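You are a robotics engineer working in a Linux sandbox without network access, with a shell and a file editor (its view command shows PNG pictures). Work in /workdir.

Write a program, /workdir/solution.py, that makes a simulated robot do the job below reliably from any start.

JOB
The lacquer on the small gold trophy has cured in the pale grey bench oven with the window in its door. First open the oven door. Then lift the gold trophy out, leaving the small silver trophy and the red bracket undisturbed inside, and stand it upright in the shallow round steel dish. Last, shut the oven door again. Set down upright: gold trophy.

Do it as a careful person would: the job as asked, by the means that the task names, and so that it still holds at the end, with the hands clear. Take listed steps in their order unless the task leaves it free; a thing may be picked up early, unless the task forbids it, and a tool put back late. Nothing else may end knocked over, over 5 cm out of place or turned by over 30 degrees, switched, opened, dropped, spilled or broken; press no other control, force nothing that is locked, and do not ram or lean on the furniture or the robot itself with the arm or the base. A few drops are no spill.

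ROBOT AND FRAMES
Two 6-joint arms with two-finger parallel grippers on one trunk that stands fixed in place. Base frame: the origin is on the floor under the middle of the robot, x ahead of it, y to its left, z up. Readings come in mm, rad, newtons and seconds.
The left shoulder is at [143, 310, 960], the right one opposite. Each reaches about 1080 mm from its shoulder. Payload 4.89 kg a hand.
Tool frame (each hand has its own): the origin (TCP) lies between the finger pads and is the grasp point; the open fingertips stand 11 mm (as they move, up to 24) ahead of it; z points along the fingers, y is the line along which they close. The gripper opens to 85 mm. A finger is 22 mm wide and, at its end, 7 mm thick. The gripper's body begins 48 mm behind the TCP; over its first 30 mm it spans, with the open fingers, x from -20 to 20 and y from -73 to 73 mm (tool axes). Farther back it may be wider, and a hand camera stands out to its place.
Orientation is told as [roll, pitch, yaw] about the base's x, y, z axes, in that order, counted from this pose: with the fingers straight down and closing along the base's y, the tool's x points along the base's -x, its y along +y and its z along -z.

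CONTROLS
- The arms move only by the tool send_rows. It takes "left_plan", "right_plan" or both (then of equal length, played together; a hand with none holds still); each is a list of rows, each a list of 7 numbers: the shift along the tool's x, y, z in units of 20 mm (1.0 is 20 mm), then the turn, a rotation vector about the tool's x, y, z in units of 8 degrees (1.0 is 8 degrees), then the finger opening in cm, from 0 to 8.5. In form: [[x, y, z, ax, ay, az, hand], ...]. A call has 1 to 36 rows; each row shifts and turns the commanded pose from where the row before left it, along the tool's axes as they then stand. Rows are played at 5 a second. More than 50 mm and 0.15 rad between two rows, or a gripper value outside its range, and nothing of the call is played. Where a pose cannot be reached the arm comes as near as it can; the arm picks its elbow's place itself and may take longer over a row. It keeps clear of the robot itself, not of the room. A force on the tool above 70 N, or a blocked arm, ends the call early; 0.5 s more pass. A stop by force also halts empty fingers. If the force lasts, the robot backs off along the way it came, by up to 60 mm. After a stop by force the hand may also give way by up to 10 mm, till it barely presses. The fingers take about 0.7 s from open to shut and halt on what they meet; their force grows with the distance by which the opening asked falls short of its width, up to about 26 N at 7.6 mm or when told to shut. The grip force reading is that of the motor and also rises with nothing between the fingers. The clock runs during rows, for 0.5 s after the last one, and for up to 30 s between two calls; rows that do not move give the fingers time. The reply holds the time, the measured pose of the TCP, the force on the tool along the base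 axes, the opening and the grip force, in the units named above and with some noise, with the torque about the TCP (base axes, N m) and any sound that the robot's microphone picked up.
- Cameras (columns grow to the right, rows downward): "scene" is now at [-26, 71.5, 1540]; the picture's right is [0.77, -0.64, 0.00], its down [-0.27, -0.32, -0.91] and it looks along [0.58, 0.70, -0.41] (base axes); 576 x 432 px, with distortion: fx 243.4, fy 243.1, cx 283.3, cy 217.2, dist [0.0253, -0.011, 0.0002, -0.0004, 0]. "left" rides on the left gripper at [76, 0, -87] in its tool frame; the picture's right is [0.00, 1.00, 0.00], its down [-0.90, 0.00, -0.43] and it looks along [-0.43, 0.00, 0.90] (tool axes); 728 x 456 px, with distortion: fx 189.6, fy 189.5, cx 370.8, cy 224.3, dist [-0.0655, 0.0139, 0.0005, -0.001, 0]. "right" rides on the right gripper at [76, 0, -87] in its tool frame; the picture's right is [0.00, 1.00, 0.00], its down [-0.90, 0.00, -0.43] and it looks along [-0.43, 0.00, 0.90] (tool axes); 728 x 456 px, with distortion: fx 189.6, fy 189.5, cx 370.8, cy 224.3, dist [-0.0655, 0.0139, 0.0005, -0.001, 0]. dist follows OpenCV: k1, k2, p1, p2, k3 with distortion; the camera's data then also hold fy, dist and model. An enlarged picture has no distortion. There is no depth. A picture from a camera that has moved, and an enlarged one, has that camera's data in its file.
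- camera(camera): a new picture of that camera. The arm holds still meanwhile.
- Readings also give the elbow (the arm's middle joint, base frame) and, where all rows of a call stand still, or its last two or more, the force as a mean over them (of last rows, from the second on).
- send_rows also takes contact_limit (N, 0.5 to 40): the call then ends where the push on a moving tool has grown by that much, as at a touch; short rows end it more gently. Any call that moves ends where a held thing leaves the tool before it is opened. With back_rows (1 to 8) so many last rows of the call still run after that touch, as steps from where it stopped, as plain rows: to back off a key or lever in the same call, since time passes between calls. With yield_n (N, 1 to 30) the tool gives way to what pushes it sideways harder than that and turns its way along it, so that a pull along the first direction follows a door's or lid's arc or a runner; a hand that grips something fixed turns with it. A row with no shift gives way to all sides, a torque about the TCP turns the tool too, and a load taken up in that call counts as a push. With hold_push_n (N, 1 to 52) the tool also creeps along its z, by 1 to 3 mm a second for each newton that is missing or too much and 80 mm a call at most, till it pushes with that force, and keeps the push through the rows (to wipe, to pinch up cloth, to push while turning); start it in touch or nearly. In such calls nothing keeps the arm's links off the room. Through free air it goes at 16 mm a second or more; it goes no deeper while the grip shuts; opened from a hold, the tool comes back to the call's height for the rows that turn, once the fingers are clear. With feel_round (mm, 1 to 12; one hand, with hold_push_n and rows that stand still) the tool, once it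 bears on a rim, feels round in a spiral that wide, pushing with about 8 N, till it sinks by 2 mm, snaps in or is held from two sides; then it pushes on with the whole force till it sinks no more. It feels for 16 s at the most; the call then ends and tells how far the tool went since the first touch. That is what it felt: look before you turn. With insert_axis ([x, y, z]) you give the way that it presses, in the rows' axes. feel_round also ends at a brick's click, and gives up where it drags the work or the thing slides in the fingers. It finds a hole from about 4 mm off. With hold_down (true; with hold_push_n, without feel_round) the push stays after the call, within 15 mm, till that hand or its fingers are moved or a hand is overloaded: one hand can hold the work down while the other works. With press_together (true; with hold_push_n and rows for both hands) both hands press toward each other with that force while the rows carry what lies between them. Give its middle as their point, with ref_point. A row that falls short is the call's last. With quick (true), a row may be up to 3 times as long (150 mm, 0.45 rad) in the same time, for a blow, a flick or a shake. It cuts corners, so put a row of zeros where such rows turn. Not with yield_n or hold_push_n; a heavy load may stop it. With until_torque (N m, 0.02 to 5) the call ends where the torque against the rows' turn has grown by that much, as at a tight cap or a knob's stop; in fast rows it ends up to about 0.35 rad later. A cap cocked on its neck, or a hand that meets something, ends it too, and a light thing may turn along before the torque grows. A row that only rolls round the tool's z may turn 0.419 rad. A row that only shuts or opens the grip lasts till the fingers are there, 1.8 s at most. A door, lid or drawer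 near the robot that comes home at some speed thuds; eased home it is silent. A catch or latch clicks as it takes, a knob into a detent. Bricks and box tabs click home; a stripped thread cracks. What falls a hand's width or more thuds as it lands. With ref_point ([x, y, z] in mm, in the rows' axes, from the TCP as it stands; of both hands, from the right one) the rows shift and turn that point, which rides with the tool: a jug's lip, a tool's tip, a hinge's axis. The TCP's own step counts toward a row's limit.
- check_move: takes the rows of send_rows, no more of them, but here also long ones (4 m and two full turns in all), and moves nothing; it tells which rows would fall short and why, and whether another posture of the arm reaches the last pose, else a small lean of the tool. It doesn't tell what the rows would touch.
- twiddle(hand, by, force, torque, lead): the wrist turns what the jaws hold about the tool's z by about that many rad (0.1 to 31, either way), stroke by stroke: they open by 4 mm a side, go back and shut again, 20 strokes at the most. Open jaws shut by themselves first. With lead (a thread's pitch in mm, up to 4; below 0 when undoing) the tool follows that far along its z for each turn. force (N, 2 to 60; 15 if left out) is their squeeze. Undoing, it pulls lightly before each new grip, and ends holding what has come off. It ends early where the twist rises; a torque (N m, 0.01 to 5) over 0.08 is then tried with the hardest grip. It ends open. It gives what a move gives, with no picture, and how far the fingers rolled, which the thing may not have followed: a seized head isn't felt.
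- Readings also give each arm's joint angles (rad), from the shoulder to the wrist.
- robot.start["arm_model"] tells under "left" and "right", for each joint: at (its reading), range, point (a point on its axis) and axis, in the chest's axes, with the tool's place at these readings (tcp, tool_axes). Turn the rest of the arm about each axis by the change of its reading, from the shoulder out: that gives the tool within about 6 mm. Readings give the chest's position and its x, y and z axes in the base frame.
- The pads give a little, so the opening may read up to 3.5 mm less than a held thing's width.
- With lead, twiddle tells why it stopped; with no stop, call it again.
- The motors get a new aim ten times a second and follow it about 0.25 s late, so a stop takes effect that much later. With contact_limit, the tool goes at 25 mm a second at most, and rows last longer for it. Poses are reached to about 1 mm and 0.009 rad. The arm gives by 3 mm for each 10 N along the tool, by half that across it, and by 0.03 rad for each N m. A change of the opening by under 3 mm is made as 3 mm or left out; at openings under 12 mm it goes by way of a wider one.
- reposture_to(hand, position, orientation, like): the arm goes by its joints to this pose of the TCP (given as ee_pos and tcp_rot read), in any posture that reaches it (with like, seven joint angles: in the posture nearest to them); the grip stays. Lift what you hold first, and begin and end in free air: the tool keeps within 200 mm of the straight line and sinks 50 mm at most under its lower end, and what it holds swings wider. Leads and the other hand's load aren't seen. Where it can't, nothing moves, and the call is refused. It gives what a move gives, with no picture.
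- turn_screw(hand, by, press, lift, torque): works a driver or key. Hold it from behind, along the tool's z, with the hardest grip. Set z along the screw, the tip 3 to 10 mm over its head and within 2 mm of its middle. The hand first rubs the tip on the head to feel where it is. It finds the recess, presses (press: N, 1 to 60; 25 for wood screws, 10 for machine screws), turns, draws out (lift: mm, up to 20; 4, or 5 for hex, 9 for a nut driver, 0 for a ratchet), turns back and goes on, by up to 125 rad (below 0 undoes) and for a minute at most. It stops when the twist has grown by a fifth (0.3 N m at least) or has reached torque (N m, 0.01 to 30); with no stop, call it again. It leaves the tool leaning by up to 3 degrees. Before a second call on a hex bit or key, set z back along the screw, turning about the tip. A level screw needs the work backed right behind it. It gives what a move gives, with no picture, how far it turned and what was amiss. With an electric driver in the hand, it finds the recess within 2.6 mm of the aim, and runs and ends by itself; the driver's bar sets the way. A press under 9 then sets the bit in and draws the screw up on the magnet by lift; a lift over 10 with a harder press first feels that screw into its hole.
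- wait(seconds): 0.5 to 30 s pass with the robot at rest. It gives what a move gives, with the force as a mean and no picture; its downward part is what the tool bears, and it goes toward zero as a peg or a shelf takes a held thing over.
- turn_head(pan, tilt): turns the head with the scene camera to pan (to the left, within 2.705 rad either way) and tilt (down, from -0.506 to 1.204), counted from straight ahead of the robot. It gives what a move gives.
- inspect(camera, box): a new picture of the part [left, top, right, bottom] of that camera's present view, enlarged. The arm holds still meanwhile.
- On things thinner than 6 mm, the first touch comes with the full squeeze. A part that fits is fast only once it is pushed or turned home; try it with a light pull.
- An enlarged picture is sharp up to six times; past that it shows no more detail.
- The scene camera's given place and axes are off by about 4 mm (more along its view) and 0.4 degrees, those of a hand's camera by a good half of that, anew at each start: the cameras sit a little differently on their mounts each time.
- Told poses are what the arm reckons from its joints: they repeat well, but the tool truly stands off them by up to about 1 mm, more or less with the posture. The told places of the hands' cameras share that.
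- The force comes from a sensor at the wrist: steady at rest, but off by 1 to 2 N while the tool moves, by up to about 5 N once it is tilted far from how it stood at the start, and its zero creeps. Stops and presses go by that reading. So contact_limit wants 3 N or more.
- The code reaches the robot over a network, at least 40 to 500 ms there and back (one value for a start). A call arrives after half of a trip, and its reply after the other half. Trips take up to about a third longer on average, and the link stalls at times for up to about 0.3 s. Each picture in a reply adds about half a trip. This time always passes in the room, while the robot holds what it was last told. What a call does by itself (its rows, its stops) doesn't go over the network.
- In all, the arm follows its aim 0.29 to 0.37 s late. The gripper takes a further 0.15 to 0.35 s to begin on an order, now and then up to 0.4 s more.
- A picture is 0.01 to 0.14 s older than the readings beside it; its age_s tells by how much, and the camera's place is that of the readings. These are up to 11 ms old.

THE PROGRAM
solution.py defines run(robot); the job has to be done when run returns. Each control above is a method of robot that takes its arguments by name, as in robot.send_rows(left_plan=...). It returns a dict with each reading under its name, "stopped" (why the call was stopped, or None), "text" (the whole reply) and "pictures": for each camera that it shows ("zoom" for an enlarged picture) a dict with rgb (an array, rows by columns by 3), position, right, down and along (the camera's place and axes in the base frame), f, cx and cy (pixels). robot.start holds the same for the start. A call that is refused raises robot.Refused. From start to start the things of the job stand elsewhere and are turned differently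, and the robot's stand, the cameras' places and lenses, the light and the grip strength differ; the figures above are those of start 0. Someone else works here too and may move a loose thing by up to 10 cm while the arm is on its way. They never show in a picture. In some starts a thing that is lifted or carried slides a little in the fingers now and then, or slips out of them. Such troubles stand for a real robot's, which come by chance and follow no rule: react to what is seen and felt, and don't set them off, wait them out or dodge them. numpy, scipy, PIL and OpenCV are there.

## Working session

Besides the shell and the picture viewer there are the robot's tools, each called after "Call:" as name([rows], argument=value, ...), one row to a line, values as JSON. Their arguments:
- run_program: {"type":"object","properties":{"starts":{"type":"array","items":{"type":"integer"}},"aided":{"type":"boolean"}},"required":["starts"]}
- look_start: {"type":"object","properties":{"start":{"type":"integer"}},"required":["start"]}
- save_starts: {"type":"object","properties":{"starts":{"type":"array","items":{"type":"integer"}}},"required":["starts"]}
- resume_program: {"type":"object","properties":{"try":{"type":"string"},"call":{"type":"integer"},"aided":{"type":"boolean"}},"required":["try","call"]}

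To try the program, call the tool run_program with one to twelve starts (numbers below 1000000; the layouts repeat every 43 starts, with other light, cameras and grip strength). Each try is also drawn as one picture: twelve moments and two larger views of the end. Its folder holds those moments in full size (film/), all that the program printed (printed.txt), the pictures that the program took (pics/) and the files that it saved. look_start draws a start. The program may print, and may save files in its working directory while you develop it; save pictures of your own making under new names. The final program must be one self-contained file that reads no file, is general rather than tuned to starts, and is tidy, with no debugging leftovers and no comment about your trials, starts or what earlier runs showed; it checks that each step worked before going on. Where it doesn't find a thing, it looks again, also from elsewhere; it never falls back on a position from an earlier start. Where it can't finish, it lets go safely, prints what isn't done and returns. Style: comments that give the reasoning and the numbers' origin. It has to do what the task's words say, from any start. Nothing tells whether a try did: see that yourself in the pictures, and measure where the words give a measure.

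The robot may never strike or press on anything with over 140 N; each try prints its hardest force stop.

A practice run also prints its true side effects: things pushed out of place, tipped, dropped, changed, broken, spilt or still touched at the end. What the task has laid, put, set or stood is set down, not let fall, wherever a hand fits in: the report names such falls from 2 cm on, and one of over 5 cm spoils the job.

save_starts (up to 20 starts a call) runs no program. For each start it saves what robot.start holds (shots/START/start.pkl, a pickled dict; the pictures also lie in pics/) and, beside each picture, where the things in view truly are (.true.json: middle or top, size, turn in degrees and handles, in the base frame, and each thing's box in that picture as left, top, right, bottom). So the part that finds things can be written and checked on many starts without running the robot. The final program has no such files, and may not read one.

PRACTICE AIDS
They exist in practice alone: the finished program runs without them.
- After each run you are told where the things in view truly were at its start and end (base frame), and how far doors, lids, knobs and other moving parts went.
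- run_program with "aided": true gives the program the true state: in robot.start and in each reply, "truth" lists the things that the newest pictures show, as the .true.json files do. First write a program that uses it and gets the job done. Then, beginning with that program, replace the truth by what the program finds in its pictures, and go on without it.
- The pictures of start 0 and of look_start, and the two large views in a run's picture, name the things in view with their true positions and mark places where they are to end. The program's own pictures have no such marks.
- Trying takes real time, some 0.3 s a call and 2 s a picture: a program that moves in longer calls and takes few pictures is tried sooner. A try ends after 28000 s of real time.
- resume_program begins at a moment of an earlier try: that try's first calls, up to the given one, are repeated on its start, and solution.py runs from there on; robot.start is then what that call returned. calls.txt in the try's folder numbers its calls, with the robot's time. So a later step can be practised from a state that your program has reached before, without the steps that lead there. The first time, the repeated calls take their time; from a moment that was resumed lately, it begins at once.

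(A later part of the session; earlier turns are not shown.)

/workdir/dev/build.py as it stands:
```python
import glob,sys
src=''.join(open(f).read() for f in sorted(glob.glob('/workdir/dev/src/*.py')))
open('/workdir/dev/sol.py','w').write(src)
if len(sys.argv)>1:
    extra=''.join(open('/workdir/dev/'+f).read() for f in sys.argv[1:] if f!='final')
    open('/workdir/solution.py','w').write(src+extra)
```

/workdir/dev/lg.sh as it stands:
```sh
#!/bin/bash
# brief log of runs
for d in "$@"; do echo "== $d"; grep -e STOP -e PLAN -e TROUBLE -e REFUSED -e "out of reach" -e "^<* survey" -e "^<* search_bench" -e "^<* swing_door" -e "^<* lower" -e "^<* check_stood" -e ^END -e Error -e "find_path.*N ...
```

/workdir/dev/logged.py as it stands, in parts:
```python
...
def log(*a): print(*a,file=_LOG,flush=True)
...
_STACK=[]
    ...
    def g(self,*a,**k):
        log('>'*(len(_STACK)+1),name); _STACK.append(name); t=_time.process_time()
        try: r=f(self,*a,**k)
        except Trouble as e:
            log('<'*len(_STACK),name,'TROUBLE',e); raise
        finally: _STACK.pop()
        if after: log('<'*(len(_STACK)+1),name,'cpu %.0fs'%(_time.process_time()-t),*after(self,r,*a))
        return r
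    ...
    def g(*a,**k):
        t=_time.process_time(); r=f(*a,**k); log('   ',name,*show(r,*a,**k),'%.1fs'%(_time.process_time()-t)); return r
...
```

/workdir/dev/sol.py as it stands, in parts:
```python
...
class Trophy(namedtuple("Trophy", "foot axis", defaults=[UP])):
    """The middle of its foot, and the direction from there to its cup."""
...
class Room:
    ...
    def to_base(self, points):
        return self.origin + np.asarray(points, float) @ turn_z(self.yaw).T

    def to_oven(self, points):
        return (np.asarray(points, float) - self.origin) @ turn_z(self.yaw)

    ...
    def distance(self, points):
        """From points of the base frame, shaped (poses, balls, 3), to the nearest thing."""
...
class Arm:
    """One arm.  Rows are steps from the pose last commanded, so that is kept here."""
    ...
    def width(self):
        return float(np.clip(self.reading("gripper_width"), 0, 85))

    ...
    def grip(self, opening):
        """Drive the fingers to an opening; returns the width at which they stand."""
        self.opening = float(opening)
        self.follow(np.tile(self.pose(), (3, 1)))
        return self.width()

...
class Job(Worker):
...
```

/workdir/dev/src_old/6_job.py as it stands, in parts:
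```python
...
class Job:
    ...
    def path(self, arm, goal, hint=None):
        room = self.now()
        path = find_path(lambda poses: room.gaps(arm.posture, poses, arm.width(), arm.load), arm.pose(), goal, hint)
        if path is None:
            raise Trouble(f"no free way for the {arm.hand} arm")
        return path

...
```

```bash
cd /workdir/dev; cat > chaos_drop.py <<'E'


# ---- development only: open the fingers once in mid-carry, to practise the recovery
_rng=np.random.default_rng(); _DROP=dict(after=float(_rng.choice([15,60,120,200,280,360])),done=False,gone=0.)
_follow=Arm.follow
def follow(self,path,**o):
    if self.hold and not _DROP['done'] and _STACK and _STACK[-1]=='carry' and len(path):
        d=_DROP['gone']+np.cumsum(np.linalg.norm(np.diff(np.r_[[self.position],path[:,:3]],axis=0),axis=1))
        room=_JOB[0].room
        near=np.linalg.norm((room.to_oven(path[:,:3])-room.dish)[:,:2],axis=1)<130
        k=np.flatnonzero((d>_DROP['after'])|near)
        if len(k):
            _DROP['done']=True
            if not _follow(self,path[:k[0]+1],**o): return False
            log('CHAOS drop after',_DROP['after'],room.to_oven(self.position))
            self.grip(min(self.width()+14,85)); self.grip(0)
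            return False
        _DROP['gone']=d[-1]
    return _follow(self,path,**o)
Arm.follow=follow
E
cat > chaos_move.py <<'E'


# ---- development only: falsify once what is believed, as if the thing had been moved since
_rng=np.random.default_rng(); _ONCE={}
_fg=Job.find_gold; _fd=Job.find_dish
def find_gold(self):
    _fg(self)
    if 'g' not in _ONCE:
        _ONCE['g']=1; g=self.room.gold
        for _ in range(200):
            a=_rng.uniform(0,6.28); f=g.foot+_rng.uniform(25,100)*np.array([np.cos(a),np.sin(a),0])
            if f[0]<200 and f[0]>65 and replace(self.room,gold=None).distance(self.room.to_base([[f+[0,0,20],f+[0,0,90]]])).min()>19: break
        self.room.gold=Trophy(f); log('CHAOS gold',g.foot,'->',f)
def find_dish(self):
    _fd(self)
    if 'd' not in _ONCE:
        _ONCE['d']=1; d=self.room.dish
        for _ in range(200):
            a=_rng.uniform(0,6.28); f=d+_rng.uniform(40,100)*np.array([np.cos(a),np.sin(a),0])
            if f[0]>-115 and replace(self.room,dish=None).distance(self.room.to_base([[f+[0,0,70]]])).min()>65: break
        self.room.dish=f; log('CHAOS dish',d,'->',f)
Job.find_gold=find_gold; Job.find_dish=find_dish
E
sed -i 's/-e STOP/-e CHAOS -e STOP/' lg.sh; cd ..; python3 dev/build.py logged.py chaos_drop.py
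```

```text
(no output)
```

Call:
run_program(starts=[24,27,30,31,32,1,3,5], aided=true)

```text
start 24: the program ran to its end; ended at 371 s after 125 calls; force stops 0; side effects: none; picture: runs/035_start24/film.png
truly, at the start (base frame, mm): curing oven door middle [815.0, 29.0, 1074.0], turned to 0.0 degrees (shut 0.0, open 110.0); trophy middle [1032.0, -6.0, 1048.0], turned 96.0 degrees; steel parts dish middle [799.0, -379.0, 913.0], turned -82.0 degrees; trophy middle [1037.0, -81.0, 1048.0], turned 165.0 degrees; powdered bracket middle [926.0, -56.0, 1018.0], turned 89.0 degrees; curing oven heat dial middle [818.0, -225.0, 1100.0], turned to 0.0 degrees (shut 0.0, open 90.0)
truly, at the end (base frame, mm): curing oven door middle [815.0, 29.0, 1074.0], turned to 0.0 degrees (shut 0.0, open 110.0); trophy middle [798.0, -379.0, 956.0], turned 91.0 degrees; steel parts dish middle [799.0, -379.0, 913.0], turned -82.0 degrees; trophy middle [1037.0, -81.0, 1048.0], turned 165.0 degrees; powdered bracket middle [926.0, -56.0, 1018.0], turned 89.0 degrees
truly, parts that move: curing oven door turns from 0 (shut) to 110 (open) degrees: 0 at the start, 0 to 109.2 on the way, 0 at the end; curing oven heat dial turns from 0 (shut) to 90 (open) degrees: 0 at the start, 0 to 0 on the way, 0 at the end; curing oven start button slides from 0 (shut) to 5 (open) mm: -0 at the start, -0 to -0 on the way, -0 at the end; curing oven stop button slides from 0 (shut) to 5 (open) mm: -0 at the start, -0 to -0 on the way, -0 at the end; curing oven fan turns from 0 (shut) to 360 (open) degrees: 0 at the start, 0 to 0 on the way, 0 at the end; wing nuts drawer slides from 0 (shut) to 115 (open) mm: 0 at the start, 0 to 0 on the way, 0 at the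 end; axle nuts drawer slides from 0 (shut) to 115 (open) mm: 0 at the start, 0 to 0 on the way, 0 at the end; dome nuts drawer slides from 0 (shut) to 115 (open) mm: 0 at the start, 0 to 0 on the way, 0 at the end
Looking again: the gold trophy slipped out of the fingers.
Done: the gold trophy stands in the dish and the oven is shut.

start 27: the program ran to its end; ended at 359 s after 137 calls; force stops 0; side effects: none; picture: runs/035_start27/film.png
truly, at the start (base frame, mm): curing oven door middle [815.0, -21.0, 1074.0], turned to 0.0 degrees (shut 0.0, open 110.0); trophy middle [871.0, 79.0, 1048.0], turned 31.0 degrees; steel parts dish middle [725.0, -563.0, 913.0], turned 143.0 degrees; trophy middle [1019.0, -74.0, 1048.0], turned -122.0 degrees; powdered bracket middle [930.0, -84.0, 1018.0], turned -67.0 degrees
truly, at the end (base frame, mm): curing oven door middle [815.0, -21.0, 1074.0], turned to 0.0 degrees (shut 0.0, open 110.0); trophy middle [729.0, -567.0, 956.0], turned -16.0 degrees; steel parts dish middle [725.0, -563.0, 913.0], turned 143.0 degrees; trophy middle [1019.0, -74.0, 1048.0], turned -122.0 degrees; powdered bracket middle [930.0, -84.0, 1018.0], turned -67.0 degrees
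truly, parts that move: curing oven door turns from 0 (shut) to 110 (open) degrees: 0 at the start, 0 to 108.7 on the way, 0 at the end; curing oven heat dial turns from 0 (shut) to 90 (open) degrees: 0 at the start, 0 to 0 on the way, 0 at the end; curing oven start button slides from 0 (shut) to 5 (open) mm: -0 at the start, -0 to -0 on the way, -0 at the end; curing oven stop button slides from 0 (shut) to 5 (open) mm: -0 at the start, -0 to -0 on the way, -0 at the end; curing oven fan turns from 0 (shut) to 360 (open) degrees: 0 at the start, 0 to 0 on the way, 0 at the end; paint shaker start button slides from 0 (shut) to 5 (open) mm: -0 at the start, -0 to -0 on the way, -0 at the end; paint shaker stop button slides from 0 (shut) to 5 (open) mm: -0 at the start, -0 to -0 on the way, -0 at the end; shaker clamp turns from 0 (shut) to 100 (open) degrees: -0 at the start, -0 to -0 on the way, -0 at the end
Looking again: the gold trophy slipped out of the fingers.
Looking again: the gold trophy slipped out of the fingers.
Done: the gold trophy stands in the dish and the oven is shut.

start 30: the program ran to its end; ended at 476 s after 169 calls; force stops 0; side effects: none; picture: runs/035_start30/film.png
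truly, at the start (base frame, mm): curing oven door middle [815.0, 79.0, 1074.0], turned to 0.0 degrees (shut 0.0, open 110.0); trophy middle [1014.0, 28.0, 1048.0], turned 141.0 degrees; steel parts dish middle [710.0, -345.0, 913.0], turned 163.0 degrees; trophy middle [895.0, 57.0, 1048.0], turned -155.0 degrees; powdered bracket middle [1052.0, 168.0, 1018.0], turned 113.0 degrees; curing oven heat dial middle [818.0, -175.0, 1100.0], turned to 0.0 degrees (shut 0.0, open 90.0)
truly, at the end (base frame, mm): curing oven door middle [815.0, 79.0, 1074.0], turned to 0.0 degrees (shut 0.0, open 110.0); trophy middle [708.0, -339.0, 956.0], turned -150.0 degrees; steel parts dish middle [710.0, -345.0, 913.0], turned 163.0 degrees; trophy middle [895.0, 57.0, 1048.0], turned -155.0 degrees; powdered bracket middle [1052.0, 168.0, 1018.0], turned 113.0 degrees
truly, parts that move: curing oven door turns from 0 (shut) to 110 (open) degrees: 0 at the start, 0 to 108.9 on the way, 0 at the end; curing oven heat dial turns from 0 (shut) to 90 (open) degrees: 0 at the start, 0 to 0 on the way, 0 at the end; curing oven start button slides from 0 (shut) to 5 (open) mm: -0 at the start, -0 to -0 on the way, -0 at the end; curing oven stop button slides from 0 (shut) to 5 (open) mm: -0 at the start, -0 to -0 on the way, -0 at the end; curing oven fan turns from 0 (shut) to 360 (open) degrees: 0 at the start, 0 to 0 on the way, 0 at the end; wing nuts drawer slides from 0 (shut) to 115 (open) mm: 0 at the start, 0 to 0 on the way, 0 at the end; dome nuts drawer slides from 0 (shut) to 115 (open) mm: 0 at the start, 0 to 0 on the way, 0 at the end; axle nuts drawer slides from 0 (shut) to 115 (open) mm: 0 at the start, 0 to 0 on the way, 0 at the end
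Looking again: the gold trophy slipped out of the fingers.
Looking again: the gold trophy slipped out of the fingers.
Looking again: the gold trophy slipped out of the fingers.
Done: the gold trophy stands in the dish and the oven is shut.

start 31: the program ran to its end; ended at 430 s after 149 calls; force stops 0; side effects: none; picture: runs/035_start31/film.png
truly, at the start (base frame, mm): curing oven door middle [815.0, 80.0, 1074.0], turned to 0.0 degrees (shut 0.0, open 110.0); trophy middle [883.0, 162.0, 1048.0], turned -75.0 degrees; steel parts dish middle [793.0, -478.0, 913.0], turned -36.0 degrees; trophy middle [1012.0, 16.0, 1048.0], turned 46.0 degrees; powdered bracket middle [1009.0, 171.0, 1018.0], turned -70.0 degrees
truly, at the end (base frame, mm): curing oven door middle [815.0, 80.0, 1074.0], turned to 0.0 degrees (shut 0.0, open 110.0); trophy middle [792.0, -479.0, 956.0], turned -180.0 degrees; steel parts dish middle [793.0, -478.0, 913.0], turned -36.0 degrees; trophy middle [1012.0, 16.0, 1048.0], turned 46.0 degrees; powdered bracket middle [1009.0, 171.0, 1018.0], turned -70.0 degrees
truly, parts that move: curing oven door turns from 0 (shut) to 110 (open) degrees: 0 at the start, 0 to 108.3 on the way, 0 at the end; curing oven heat dial turns from 0 (shut) to 90 (open) degrees: 0 at the start, 0 to 0 on the way, 0 at the end; curing oven start button slides from 0 (shut) to 5 (open) mm: -0 at the start, -0 to -0 on the way, -0 at the end; curing oven stop button slides from 0 (shut) to 5 (open) mm: -0 at the start, -0 to -0 on the way, -0 at the end; curing oven fan turns from 0 (shut) to 360 (open) degrees: 0 at the start, 0 to 0 on the way, 0 at the end; paint shaker stop button slides from 0 (shut) to 5 (open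) mm: -0 at the start, -0 to -0 on the way, -0 at the end; shaker clamp arm turns from 0 (shut) to 100 (open) degrees: -0 at the start, -0 to -0 on the way, -0 at the end; shaker cradle slides from -15 (shut) to 15 (open) mm: -0 at the start, -0 to -0 on the way, -0 at the end
Looking again: the gold trophy slipped out of the fingers.
Done: the gold trophy stands in the dish and the oven is shut.

start 32: the program ran to its end; ended at 342 s after 111 calls; force stops 0; side effects: none; picture: runs/035_start32/film.png
truly, at the start (base frame, mm): curing oven door middle [765.0, 30.0, 1074.0], turned to 0.0 degrees (shut 0.0, open 110.0); trophy middle [839.0, 129.0, 1048.0], turned 151.0 degrees; steel parts dish middle [703.0, -468.0, 913.0], turned 101.0 degrees; trophy middle [831.0, 55.0, 1048.0], turned 9.0 degrees; powdered bracket middle [894.0, -7.0, 1018.0], turned -7.0 degrees; tarnished bolt middle [660.0, 449.0, 910.0], turned -90.0 degrees; tarnished bolt middle [710.0, 449.0, 910.0], turned -90.0 degrees
truly, at the end (base frame, mm): curing oven door middle [765.0, 30.0, 1074.0], turned to -0.0 degrees (shut 0.0, open 110.0); trophy middle [704.0, -461.0, 956.0], turned 35.0 degrees; steel parts dish middle [703.0, -468.0, 913.0], turned 101.0 degrees; trophy middle [831.0, 55.0, 1048.0], turned 9.0 degrees; powdered bracket middle [894.0, -7.0, 1018.0], turned -7.0 degrees; curing oven heat dial middle [768.0, -225.0, 1100.0], turned to 0.0 degrees (shut 0.0, open 90.0)
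truly, parts that move: curing oven door turns from 0 (shut) to 110 (open) degrees: 0 at the start, 0 to 109.7 on the way, -0 at the end; curing oven heat dial turns from 0 (shut) to 90 (open) degrees: 0 at the start, 0 to 0 on the way, 0 at the end; curing oven start button slides from 0 (shut) to 5 (open) mm: -0 at the start, -0 to -0 on the way, -0 at the end; curing oven stop button slides from 0 (shut) to 5 (open) mm: -0 at the start, -0 to -0 on the way, -0 at the end; curing oven fan turns from 0 (shut) to 360 (open) degrees: 0 at the start, 0 to 0 on the way, 0 at the end; paint shaker start button slides from 0 (shut) to 5 (open) mm: -0 at the start, -0 to -0 on the way, -0 at the end; paint shaker stop button slides from 0 (shut) to 5 (open) mm: -0 at the start, -0 to -0 on the way, -0 at the end; shaker cradle slides from -15 (shut) to 15 (open) mm: -0 at the start, -0 to -0 on the way, -0 at the end
Looking again: the gold trophy slipped out of the fingers.
Done: the gold trophy stands in the dish and the oven is shut.

start 1: the program ran to its end; ended at 348 s after 122 calls; force stops 0; side effects: none; picture: runs/035_start1/film.png
truly, at the start (base frame, mm): curing oven door middle [815.0, 30.0, 1074.0], turned to 0.0 degrees (shut 0.0, open 110.0); trophy middle [884.0, -20.0, 1048.0], turned -155.0 degrees; steel parts dish middle [823.0, -395.0, 913.0], turned 85.0 degrees; trophy middle [1021.0, -70.0, 1048.0], turned 153.0 degrees; powdered bracket middle [999.0, 130.0, 1018.0], turned -60.0 degrees; curing oven heat dial middle [818.0, -225.0, 1100.0], turned to 0.0 degrees (shut 0.0, open 90.0)
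truly, at the end (base frame, mm): curing oven door middle [815.0, 30.0, 1074.0], turned to 0.0 degrees (shut 0.0, open 110.0); trophy middle [818.0, -393.0, 956.0], turned -162.0 degrees; steel parts dish middle [823.0, -395.0, 913.0], turned 85.0 degrees; trophy middle [1021.0, -70.0, 1048.0], turned 153.0 degrees; powdered bracket middle [999.0, 130.0, 1018.0], turned -60.0 degrees
truly, parts that move: curing oven door turns from 0 (shut) to 110 (open) degrees: 0 at the start, 0 to 108.6 on the way, 0 at the end; curing oven heat dial turns from 0 (shut) to 90 (open) degrees: 0 at the start, 0 to 0 on the way, 0 at the end; curing oven start button slides from 0 (shut) to 5 (open) mm: -0 at the start, -0 to -0 on the way, -0 at the end; curing oven stop button slides from 0 (shut) to 5 (open) mm: -0 at the start, -0 to -0 on the way, -0 at the end; curing oven fan turns from 0 (shut) to 360 (open) degrees: 0 at the start, 0 to 0 on the way, 0 at the end; paint shaker start button slides from 0 (shut) to 5 (open) mm: -0 at the start, -0 to -0 on the way, -0 at the end; paint shaker stop button slides from 0 (shut) to 5 (open) mm: -0 at the start, -0 to -0 on the way, -0 at the end; shaker cradle slides from -15 (shut) to 15 (open) mm: -0 at the start, -0 to -0 on the way, -0 at the end
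Looking again: the gold trophy slipped out of the fingers.
Done: the gold trophy stands in the dish and the oven is shut.

start 3: the program ran to its end; ended at 502 s after 165 calls; force stops 0; side effects: none; picture: runs/035_start3/film.png
truly, at the start (base frame, mm): curing oven door middle [865.0, 79.0, 1074.0], turned to 0.0 degrees (shut 0.0, open 110.0); trophy middle [927.0, 174.0, 1048.0], turned 30.0 degrees; steel parts dish middle [757.0, -392.0, 913.0], turned -16.0 degrees; trophy middle [922.0, 95.0, 1048.0], turned -37.0 degrees; powdered bracket middle [1022.0, -15.0, 1018.0], turned -152.0 degrees; curing oven heat dial middle [868.0, -175.0, 1100.0], turned to 0.0 degrees (shut 0.0, open 90.0)
truly, at the end (base frame, mm): curing oven door middle [865.0, 79.0, 1074.0], turned to 0.0 degrees (shut 0.0, open 110.0); trophy middle [752.0, -389.0, 956.0], turned -65.0 degrees; steel parts dish middle [754.0, -395.0, 913.0], turned -17.0 degrees; trophy middle [922.0, 95.0, 1048.0], turned -37.0 degrees; powdered bracket middle [1022.0, -15.0, 1018.0], turned -152.0 degrees
truly, parts that move: curing oven door turns from 0 (shut) to 110 (open) degrees: 0 at the start, 0 to 108.4 on the way, 0 at the end; curing oven heat dial turns from 0 (shut) to 90 (open) degrees: 0 at the start, 0 to 0 on the way, 0 at the end; curing oven start button slides from 0 (shut) to 5 (open) mm: -0 at the start, -0 to -0 on the way, -0 at the end; curing oven stop button slides from 0 (shut) to 5 (open) mm: -0 at the start, -0 to -0 on the way, -0 at the end; curing oven fan turns from 0 (shut) to 360 (open) degrees: 0 at the start, 0 to 0 on the way, 0 at the end; paint shaker start button slides from 0 (shut) to 5 (open) mm: -0 at the start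, -0 to -0 on the way, -0 at the end; paint shaker stop button slides from 0 (shut) to 5 (open) mm: -0 at the start, -0 to -0 on the way, -0 at the end; shaker clamp turns from 0 (shut) to 100 (open) degrees: -0 at the start, -0 to -0 on the way, -0 at the end
Looking again: the gold trophy slipped out of the fingers.
Looking again: the gold trophy slipped out of the fingers.
Looking again: the gold trophy slipped out of the fingers.
Done: the gold trophy stands in the dish and the oven is shut.

start 5: the program ran to its end; ended at 232 s after 79 calls; force stops 0; side effects: none; picture: runs/035_start5/film.png
truly, at the start (base frame, mm): curing oven door middle [865.0, 80.0, 1074.0], turned to 0.0 degrees (shut 0.0, open 110.0); trophy middle [941.0, 167.0, 1048.0], turned 90.0 degrees; steel parts dish middle [962.0, -365.0, 913.0], turned -44.0 degrees; trophy middle [1021.0, 21.0, 1048.0], turned 65.0 degrees; powdered bracket middle [937.0, 35.0, 1018.0], turned -8.0 degrees
truly, at the end (base frame, mm): curing oven door middle [865.0, 80.0, 1074.0], turned to -0.0 degrees (shut 0.0, open 110.0); trophy middle [962.0, -367.0, 956.0], turned 52.0 degrees; steel parts dish middle [962.0, -365.0, 913.0], turned -44.0 degrees; trophy middle [1021.0, 21.0, 1048.0], turned 65.0 degrees; powdered bracket middle [937.0, 35.0, 1018.0], turned -8.0 degrees
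truly, parts that move: curing oven door turns from 0 (shut) to 110 (open) degrees: 0 at the start, 0 to 109 on the way, -0 at the end; curing oven heat dial turns from 0 (shut) to 90 (open) degrees: 0 at the start, 0 to 0 on the way, 0 at the end; curing oven start button slides from 0 (shut) to 5 (open) mm: -0 at the start, -0 to -0 on the way, -0 at the end; curing oven stop button slides from 0 (shut) to 5 (open) mm: -0 at the start, -0 to -0 on the way, -0 at the end; curing oven fan turns from 0 (shut) to 360 (open) degrees: 0 at the start, 0 to 0 on the way, 0 at the end; paint shaker stop button slides from 0 (shut) to 5 (open) mm: -0 at the start, -0 to -0 on the way, -0 at the end; shaker clamp arm turns from 0 (shut) to 100 (open) degrees: -0 at the start, -0 to -0 on the way, -0 at the end; shaker clamp turns from 0 (shut) to 100 (open) degrees: -0 at the start, -0 to -0 on the way, -0 at the end
Done: the gold trophy stands in the dish and the oven is shut.
```

```bash
cd /workdir; for s in 27 30 3; do dev/lg.sh runs/035_start$s | grep -v -e swing_door -e "put_down TROUBLE"; done; for s in 24 31 32 1 5; do dev/lg.sh runs/035_start$s | grep -e == -e CHAOS -e PLAN -e search_b -e survey; done
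```

```text
== runs/035_start27
< survey cpu 5s True gold [ 68.6 -81.5  96. ] true mid [ 68.8 -81.7 148.5] silver [ 215.  -234.8   96. ] [ 216.3 -235.2  148.5] bracket [ 127.5 -244.1    5.1]
    plan_fetch PLAN R u y 51 p 23 r  -1 h 93 s 8 w79 [ -80.2 -721.7    4. ] 6.3s
  #48 144s r send n20  [ -84.6 -366.   150.2] F [-3.1, -2.0, 3.0] w 19.2 STOP stopped in row 20 (right hand): the held thing left the tool; the commanded pose is now the measured one 
<< carry TROUBLE the gold trophy slipped out of the fingers
< search_bench cpu 5s True gold [ -82.3 -275.6    0.7] true mid [ -80.8 -276.2   52.5]
    plan_fetch PLAN R o y 36 p 16 r  -0 h 95 s-3 w85 [ -80.4 -721.9    4. ] 4.3s
  #85 220s r send n13  [ -79.9 -274.5  127.6] F [-2.6, -2.5, 3.2] w 0.0 STOP stopped in row 1 (right hand): the held thing left the tool; the commanded pose is now the measured one 
<< carry TROUBLE the gold trophy slipped out of the fingers
< search_bench cpu 4s True gold [ -82.2 -275.6   -0.1] true mid [ -81.8 -276.2   52.5]
    plan_fetch PLAN R o y 37 p 14 r   0 h 96 s 2 w85 [ -80.4 -721.9    4. ] 4.3s
  #120 292s r send n28 cl3 [ -80.5 -722.   100.9] F [-3.5, -2.5, 4.7] w 45.6 STOP touch row 13
<< lower cpu 0s True
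< check_stood cpu 1s None gold [ -72.5 -728.4    2.2] true mid [ -75.3 -727.2   56.5]
END cpu 56 s, 137 calls
== runs/035_start30
< survey cpu 5s True gold [ 213.5 -232.6   96. ] true mid [ 211.7 -231.8  148.2] silver [  91.9 -203.    96. ] [  92.7 -202.8  148.2] bracket [248.6 -93.4   2. ]
    plan_fetch PLAN L u y 14 p 15 r   0 h101 s11 w80 [ -95.4 -602.8    4. ] 11.8s
CHAOS drop after 360.0 [ -83.4 -335.7  173.6]
<< carry TROUBLE the gold trophy slipped out of the fingers
< search_bench cpu 3s True gold [ -58.3 -359.6   17.2] ax[0.53 -0.85 0.02] true mid [ -31.3 -403.7   19.2]
    plan_fetch PLAN R u y -4 p -9 r  -3 h 50 s10 w62 [-121.9 -200.    16.3] ax[1.00 0.00 0.05] 55.9s
  #82 247s r send n9  [ -73.8 -200.3   61.1] F [-0.9, 0.0, 0.6] w 0.0 STOP stopped in row 9 (right hand): the held thing left the tool; the commanded pose is now the measured one 
<< carry TROUBLE the gold trophy slipped out of the fingers
< search_bench cpu 4s True gold [-127.3 -221.2   17.8] ax[1.00 -0.09 0.04] true mid [ -75.3 -225.7   19.2]
    plan_fetch PLAN R u y -0 p  8 r 180 h 65 s 9 w62 [ -95.4 -602.9    4. ] 12.8s
  #112 324s r send n36  [ -93.4 -337.3  110.9] F [-1.2, -1.2, 2.2] w 23.6 STOP stopped in row 36 (right hand): the held thing left the tool; the commanded pose is now the measured one heard: thud
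<< carry TROUBLE the gold trophy slipped out of the fingers
< search_bench cpu 4s True gold [  -2.8 -299.1   17.4] ax[-0.98 -0.20 0.03] true mid [ -54.3 -309.7   19.2]
    plan_fetch PLAN R u y -1 p  9 r 180 h 64 s 9 w62 [ -95.4 -603.     4. ] 13.0s
  #152 410s r send n28 cl3 [-103.5 -605.8   67.2] F [0.5, -2.9, 4.3] w 37.2 STOP touch row 15
<< lower cpu 0s True
< check_stood cpu 1s None gold [ -97.7 -597.2    6.3] true mid [ -94.3 -598.7   56.2]
END cpu 150 s, 169 calls
== runs/035_start3
< survey cpu 5s True gold [ 73.7 -86.5  96. ] true mid [ 75.  -86.7 148.4] silver [  68.8 -166.    96. ] [  69.6 -165.7  148.4] bracket [ 167.9 -275.1    3.6]
    plan_fetch PLAN R u y 18 p 33 r  -3 h101 s13 w65 [ -99.2 -650.2    4. ] 31.5s
CHAOS drop after 280.0 [ -76.9 -289.5  170. ]
<< carry TROUBLE the gold trophy slipped out of the fingers
< search_bench cpu 4s True gold [ -76.  -266.1   18.3] ax[0.39 0.92 0.01] true mid [ -54.7 -219.1   19.4]
    plan_fetch PLAN R u y  5 p  6 r 178 h 61 s 9 w77 [ -99.2 -650.3    4. ] 12.8s
  #79 244s r send n15  [ -90.5 -304.3  110.5] F [0.0, 0.5, 1.0] w 0.0 STOP stopped in row 7 (right hand): the held thing left the tool; the commanded pose is now the measured one 
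<< carry TROUBLE the gold trophy slipped out of the fingers
< search_bench cpu 4s True gold [-131.4 -258.3   15. ] ax[0.50 0.86 0.07] true mid [-105.6 -213.8   19.4]
    plan_fetch PLAN R u y  5 p  7 r 180 h 66 s 9 w60 [ -99.3 -650.3    4. ] 14.3s
  #109 321s r send n15  [ -87.6 -509.2  132.7] F [-0.2, 0.4, 0.7] w 12.9 STOP stopped in row 15 (right hand): the held thing left the tool; the commanded pose is now the measured one 
<< carry TROUBLE the gold trophy slipped out of the fingers
< search_bench cpu 4s True gold [ -74.4 -542.3   13.8] ax[0.76 -0.64 0.08] true mid [ -34.4 -576.2   19.4]
    plan_fetch PLAN R u y -5 p  8 r 180 h 70 s 8 w50 [-102.  -652.5    4. ] 11.7s
  #147 434s r send n28 cl3 [-111.1 -654.1   77.1] F [0.8, 0.1, 2.1] w 39.3 STOP touch row 17
<< lower cpu 0s True
< check_stood cpu 2s None gold [-100.7 -648.6    3.5] true mid [-102.7 -648.9   56.4]
END cpu 128 s, 165 calls
== runs/035_start24
< survey cpu 5s True gold [ 227.8 -216.3   96. ] true mid [ 228.7 -215.8  148.3] silver [ 231.1 -290.8   96. ] [ 233.8 -290.8  148.3] bracket [ 122.3 -266.1    1.5]
    plan_fetch PLAN RBu y -9 p 20 r   0 h 69 s 8 w64 [  60. -210.   96.] 25.2s
CHAOS drop after 280.0 [  32.8 -228.5  204.9]
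< search_bench cpu 4s True gold [ -46.  -254.3   17.4] ax[-0.93 0.35 0.04] true mid [ -94.2 -236.3   19.3]
    plan_fetch PLAN R u y  2 p 74 r  -0 h 64 s 7 w85 [  -6.2 -587.7    4. ] 10.6s
== runs/035_start31
< survey cpu 5s True gold [ 80.9 -98.5  96. ] true mid [ 81.3 -98.2 148.1] silver [ 207.8 -245.2   96. ] [ 209.7 -244.7  148.1] bracket [205.9 -90.5   5.1]
    plan_fetch PLAN R u y 33 p 26 r   0 h 84 s 4 w85 [ -12.7 -736.6    4. ] 6.6s
CHAOS drop after 120.0 [ -22.5 -163.5  191.5]
< search_bench cpu 4s True gold [ -12.2 -136.1   14.3] ax[-0.17 0.98 0.09] true mid [-20.7 -85.8  19.1]
    plan_fetch PLAN R u y  0 p -4 r   2 h 65 s10 w52 [ -18.1 -290.    16.3] ax[-1.00 0.00 0.05] 70.8s
<< search_bench cpu 4s True gold [ -19.  -289.3   17.1] ax[-1.00 -0.01 0.03] true mid [ -70.4 -289.6   19.1]
    plan_fetch PLAN R u y  0 p 74 r   1 h 64 s 7 w83 [ -12.7 -736.4    4. ] 8.8s
== runs/035_start32
< survey cpu 5s True gold [ 87.7 -80.7  96. ] true mid [ 85.4 -82.6 147.1] silver [  78.5 -155.    96. ] [  77.3 -156.6  147.1] bracket [ 140.5 -216.2   -0.1]
    plan_fetch PLAN R u y 21 p 28 r  -4 h103 s13 w60 [ -52.2 -675.     4. ] 32.3s
CHAOS drop after 360.0 [ -86.7 -359.3  165.2]
< search_bench cpu 4s True gold [ -94.7 -325.3   16.2] ax[-0.88 0.48 0.04] true mid [-141.  -301.3   18.1]
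    plan_fetch PLAN R u y  3 p  7 r 180 h 66 s 9 w67 [ -52.5 -675.     4. ] 13.1s
== runs/035_start1
< survey cpu 5s True gold [  80.5 -229.8   96. ] true mid [  81.3 -230.2  148.3] silver [ 217.3 -279.9   96. ] [ 218.3 -280.2  148.3] bracket [194.5 -80.6   5.3]
    plan_fetch PLAN R u y-10 p 26 r  -0 h 92 s 4 w85 [  17.7 -602.9    4. ] 10.5s
CHAOS drop after 200.0 [ -62.5 -298.6  169.9]
< search_bench cpu 4s True gold [ -58.2 -298.2   -0.3] true mid [ -58.7 -298.3   52.3]
    plan_fetch PLAN R o y 26 p 14 r   0 h 91 s 2 w85 [  17.9 -603.2    4. ] 8.4s
<< search_bench cpu 4s True gold [  15.7 -602.4    4.4] true mid [  15.4 -603.2   56.3]
== runs/035_start5
< survey cpu 5s True gold [ 89.1 -93.4  96. ] true mid [ 88.1 -94.1 147. ] silver [ 168.5 -240.    96. ] [ 167.3 -240.5  147. ] bracket [  86.5 -225.7   -0.2]
    plan_fetch PLAN R u y 37 p 25 r   0 h 83 s 6 w84 [ 105.2 -624.1    4. ] 6.1s
CHAOS drop after 15.0 [  67.6 -103.7  198.8]
```

```bash
cd /workdir; for s in 30 3; do echo == $s; sed -n '/CHAOS/,$p' runs/035_start$s/log.txt | grep -e 'check_hold cpu' -e 'send.* w [0-4][0-9]*\.' -e PLAN -e '> pick_up' | grep -v 'w 30\|w 29' | cut -c1-210 | head -42; done
```

```text
== 30
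  #52 157s l send n3  [ -83.5 -336.3  173. ] F [0.7, 4.7, -0.8] w 0.0  
  #53 158s l send n3  [ -83.5 -336.3  173. ] F [0.7, 4.8, -1.0] w 0.0  
  #54 163s l send n19  [-354.5   12.6  470.3] F [0.3, 3.4, -0.6] w 0.0  
    plan_fetch PLAN R u y -4 p -9 r  -3 h 50 s10 w62 [-121.9 -200.    16.3] ax[1.00 0.00 0.05] 55.9s
> pick_up
  #77 237s r send n3  [ -32.4 -400.7   29.1] F [-0.3, 1.0, 0.4] w 35.6  
  #78 240s r send n12 cl9 [ -47.9 -403.5   61.3] F [-0.6, 0.4, -2.5] w 35.6  
<< check_hold cpu 1s R u y -4 p -8 r  -2 h 49 s10 w62 held [ -72.3 -363.5   50.2] ax[0.52 -0.85 0.04] mid [ -45.2 -407.8   52. ] true [ -45.3 -405.7   52.2]
  #81 244s r send n5  [ -93.7 -345.7   96.5] F [-0.8, -0.4, -2.0] w 35.6  
  #82 247s r send n9  [ -73.8 -200.3   61.1] F [-0.9, 0.0, 0.6] w 0.0 STOP stopped in row 9 (right hand): the held thing left the tool; the commanded pose is now the measured one 
  #83 248s r send n3  [ -74.  -200.4   61.2] F [-0.9, -0.1, 0.4] w 0.0  
  #84 254s r send n23  [-353.6 -530.7  470.4] F [-0.1, -1.7, 3.0] w 0.0  
  #87 258s l send n15  [ -67.5 -145.5  309.8] F [-0.2, 2.4, 0.0] w 0.0  
  #89 262s l send n11  [ -63.3 -258.6  297.1] F [-0.9, 1.0, 0.3] w 0.0  
  #91 268s l send n17  [-354.5   12.   470.1] F [-0.2, 3.6, -0.3] w 0.0  
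  #93 272s l send n16  [-129.5 -193.3  238.4] F [0.0, 1.4, 0.2] w 0.0  
  #95 276s l send n12  [-127.3 -272.3  215.7] F [-0.6, 1.8, -0.9] w 0.0  
  #97 281s l send n18  [-355.    12.   469.6] F [0.2, 3.8, -0.1] w 0.0  
    plan_fetch PLAN R u y -0 p  8 r 180 h 65 s 9 w62 [ -95.4 -602.9    4. ] 12.8s
> pick_up
  #107 311s r send n3  [ -61.1 -226.8   29. ] F [-1.8, 0.5, 0.3] w 38.0  
  #108 313s r send n5 cl9 [ -61.3 -226.9   43.7] F [-1.0, 0.3, -3.1] w 38.0  
  #109 315s r send n6  [ -61.  -226.7   60.8] F [-0.4, 0.5, -2.7] w 38.0  
<< check_hold cpu 1s R u y -0 p  7 r 181 h 64 s10 w62 held [-126.1 -221.3   50.3] ax[1.00 -0.08 0.02] mid [ -74.3 -225.6   51.1] true [ -75.3 -224.7   51.2]
  #112 324s r send n36  [ -93.4 -337.3  110.9] F [-1.2, -1.2, 2.2] w 23.6 STOP stopped in row 36 (right hand): the held thing left the tool; the commanded pose is now the measured one heard: thud
  #113 326s r send n3  [ -93.3 -337.4  110.8] F [-1.3, -1.0, 2.3] w 0.0  
  #114 330s r send n18  [-353.8 -531.7  471. ] F [-0.7, -1.6, 3.2] w 0.0  
  #117 336s r send n17  [ -67.7 -286.7  301.7] F [-1.4, -0.2, 1.6] w 0.0  
  #119 339s r send n11  [ -67.6 -387.4  299.5] F [-1.3, -0.8, 2.0] w 0.0  
  #121 345s r send n15  [-354.2 -531.8  471. ] F [-0.8, -1.9, 2.9] w 0.0  
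  #123 350s r send n18  [-105.7 -266.1  211.3] F [-1.3, -0.9, 1.0] w 0.0  
  #125 353s r send n12  [-103.2 -353.9  213.2] F [-1.2, -1.3, 2.2] w 0.0  
  #127 358s r send n16  [-354.2 -531.7  470.7] F [-0.4, -1.8, 2.7] w 0.0  
    plan_fetch PLAN R u y -1 p  9 r 180 h 64 s 9 w62 [ -95.4 -603.     4. ] 13.0s
> pick_up
  #137 387s r send n3  [ -67.1 -311.7   28.2] F [-2.2, -0.6, 2.7] w 37.6  
  #138 389s r send n5 cl9 [ -66.9 -311.7   42.8] F [-1.3, 0.2, -1.8] w 37.6  
  #139 391s r send n6  [ -66.5 -311.9   60.1] F [-1.2, -0.3, -1.8] w 37.6  
<< check_hold cpu 1s R u y -1 p  6 r 180 h 64 s 8 w62 held [  -3. -299.   53.] ax[-0.98 -0.20 -0.02] mid [ -54.  -309.4   52. ] true [ -54.3 -309.7   51.2]
  #142 397s r send n17  [ -94.3 -453.4  116.9] F [-1.4, -1.3, 0.3] w 37.6  
<<< check_hold cpu 1s R u y -1 p  7 r 182 h 63 s10 w62 held [ -56.  -505.1  110.7] ax[-0.51 0.86 -0.01] mid [ -82.2 -460.2  110.1] true [ -82.3 -461.7  110.2]
  #145 402s r send n16  [-103.3 -607.6   99.4] F [0.0, -2.6, 2.0] w 37.2  
== 3
  #50 169s r send n3  [ -76.  -290.4  169.2] F [1.2, 0.0, 1.2] w 0.0  
  #51 170s r send n3  [ -76.  -290.4  169.2] F [1.4, -0.7, 1.1] w 0.0  
  #52 175s r send n19  [-405.  -531.3  470.1] F [2.0, -0.8, 1.5] w 0.0  
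  #54 179s r send n18  [ -73.9 -236.6  302. ] F [1.9, -1.4, 1.6] w 0.0  
  #56 183s r send n11  [ -58.4 -339.1  296.7] F [0.4, 0.4, 1.1] w 0.0  
  #58 189s r send n17  [-404.  -531.5  470. ] F [1.5, -0.8, 1.6] w 0.0  
    plan_fetch PLAN R u y  5 p  6 r 178 h 61 s 9 w77 [ -99.2 -650.3    4. ] 12.8s
> pick_up
  #74 236s r send n3  [ -50.5 -210.    27.6] F [0.2, 0.4, 1.2] w 37.2  
  #75 238s r send n5 cl9 [ -51.5 -210.2   41.8] F [0.7, -0.3, -2.2] w 37.2  
  #76 240s r send n6  [ -53.7 -212.2   59. ] F [0.3, 0.2, -2.3] w 37.2  
<< check_hold cpu 1s R u y  5 p  6 r 178 h 62 s 9 w77 held [ -79.5 -269.6   48.2] ax[0.41 0.91 0.03] mid [ -58.2 -222.2   50. ] true [ -57.7 -221.1   50.4]
  #79 244s r send n15  [ -90.5 -304.3  110.5] F [0.0, 0.5, 1.0] w 0.0 STOP stopped in row 7 (right hand): the held thing left the tool; the commanded pose is now the measured one 
  #80 245s r send n3  [ -90.5 -303.9  110.5] F [-0.1, 0.5, 1.0] w 0.0  
  #81 251s r send n26  [-405.4 -530.9  471.5] F [1.3, -1.1, 1.6] w 0.0  
  #84 257s r send n18  [ -64.1 -254.3  300.7] F [1.2, -0.6, 2.1] w 0.0  
  #86 260s r send n11  [ -64.  -355.9  301.4] F [0.2, 0.2, 1.0] w 0.0  
  #88 266s r send n17  [-405.5 -530.5  470.7] F [1.3, -1.0, 1.4] w 0.0  
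    plan_fetch PLAN R u y  5 p  7 r 180 h 66 s 9 w60 [ -99.3 -650.3    4. ] 14.3s
> pick_up
  #104 312s r send n3  [ -97.9 -200.5   29.3] F [-0.2, -0.7, 2.0] w 38.4  
  #105 314s r send n5 cl9 [ -97.6 -200.4   44.1] F [0.2, -0.3, -2.7] w 38.4  
  #106 316s r send n6  [ -98.  -200.6   61.6] F [0.1, -0.1, -2.2] w 38.4  
<< check_hold cpu 1s R u y  5 p  4 r 178 h 67 s 9 w60 held [-133.9 -258.    52.3] ax[0.53 0.85 0.00] mid [-106.3 -213.9   52.5] true [-105.6 -213.8   51.4]
  #109 321s r send n15  [ -87.6 -509.2  132.7] F [-0.2, 0.4, 0.7] w 12.9 STOP stopped in row 15 (right hand): the held thing left the tool; the commanded pose is now the measured one 
  #110 323s r send n3  [ -87.5 -509.   132.5] F [0.1, 0.1, 1.2] w 0.0  
  #111 329s r send n25  [-405.4 -531.   471.3] F [1.4, -1.0, 1.5] w 0.0  
  #114 334s r send n16  [ -64.7 -459.   298.3] F [0.9, -0.6, 1.8] w 0.0  
  #116 338s r send n10  [ -64.9 -560.   293.5] F [0.3, -0.2, 1.6] w 0.0  
  #118 344s r send n16  [-405.3 -529.9  470.5] F [1.7, -0.8, 1.5] w 0.0  
  #120 348s r send n16  [ -88.  -528.6  212.2] F [1.2, -1.6, 1.7] w 0.0  
  #122 352s r send n12  [ -86.6 -618.7  213.7] F [0.4, 0.3, 1.3] w 0.0  
  #124 356s r send n17  [-405.5 -529.7  470.7] F [1.8, -1.2, 1.0] w 0.0  
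    plan_fetch PLAN R u y -5 p  8 r 180 h 70 s 8 w50 [-102.  -652.5    4. ] 11.7s
> pick_up
  #135 406s r send n3  [ -19.  -588.4   27.7] F [-0.2, 0.4, 1.1] w 39.6  
  #136 408s r send n5 cl9 [ -18.8 -588.6   41.9] F [0.2, 0.7, -2.3] w 39.6  
  #137 410s r send n6  [ -19.2 -587.9   59.5] F [0.2, 0.4, -2.4] w 39.6  
<< check_hold cpu 1s R u y -5 p  9 r 178 h 71 s 7 w50 held [ -72.9 -540.1   47.7] ax[0.74 -0.67 0.06] mid [ -34.2 -574.8   51.1] true [ -34.3 -575.2   51.4]
<<< check_hold cpu 1s R u y -5 p  9 r 179 h 71 s 8 w50 held [ -74.3 -541.7   47.1] ax[0.76 -0.64 0.07] mid [ -34.7 -575.2   50.6] true [ -34.3 -575.2   51.4]
  #142 422s r send n36  [ -51.4 -638.7  138.3] F [1.1, -0.8, -1.6] w 39.3  
  #143 429s r send n31  [-109.1 -656.   108.4] F [0.3, -0.1, -1.1] w 39.3  
```

```bash
cd /workdir; python3 dev/build.py logged.py chaos_move.py
```

```text
(no output)
```

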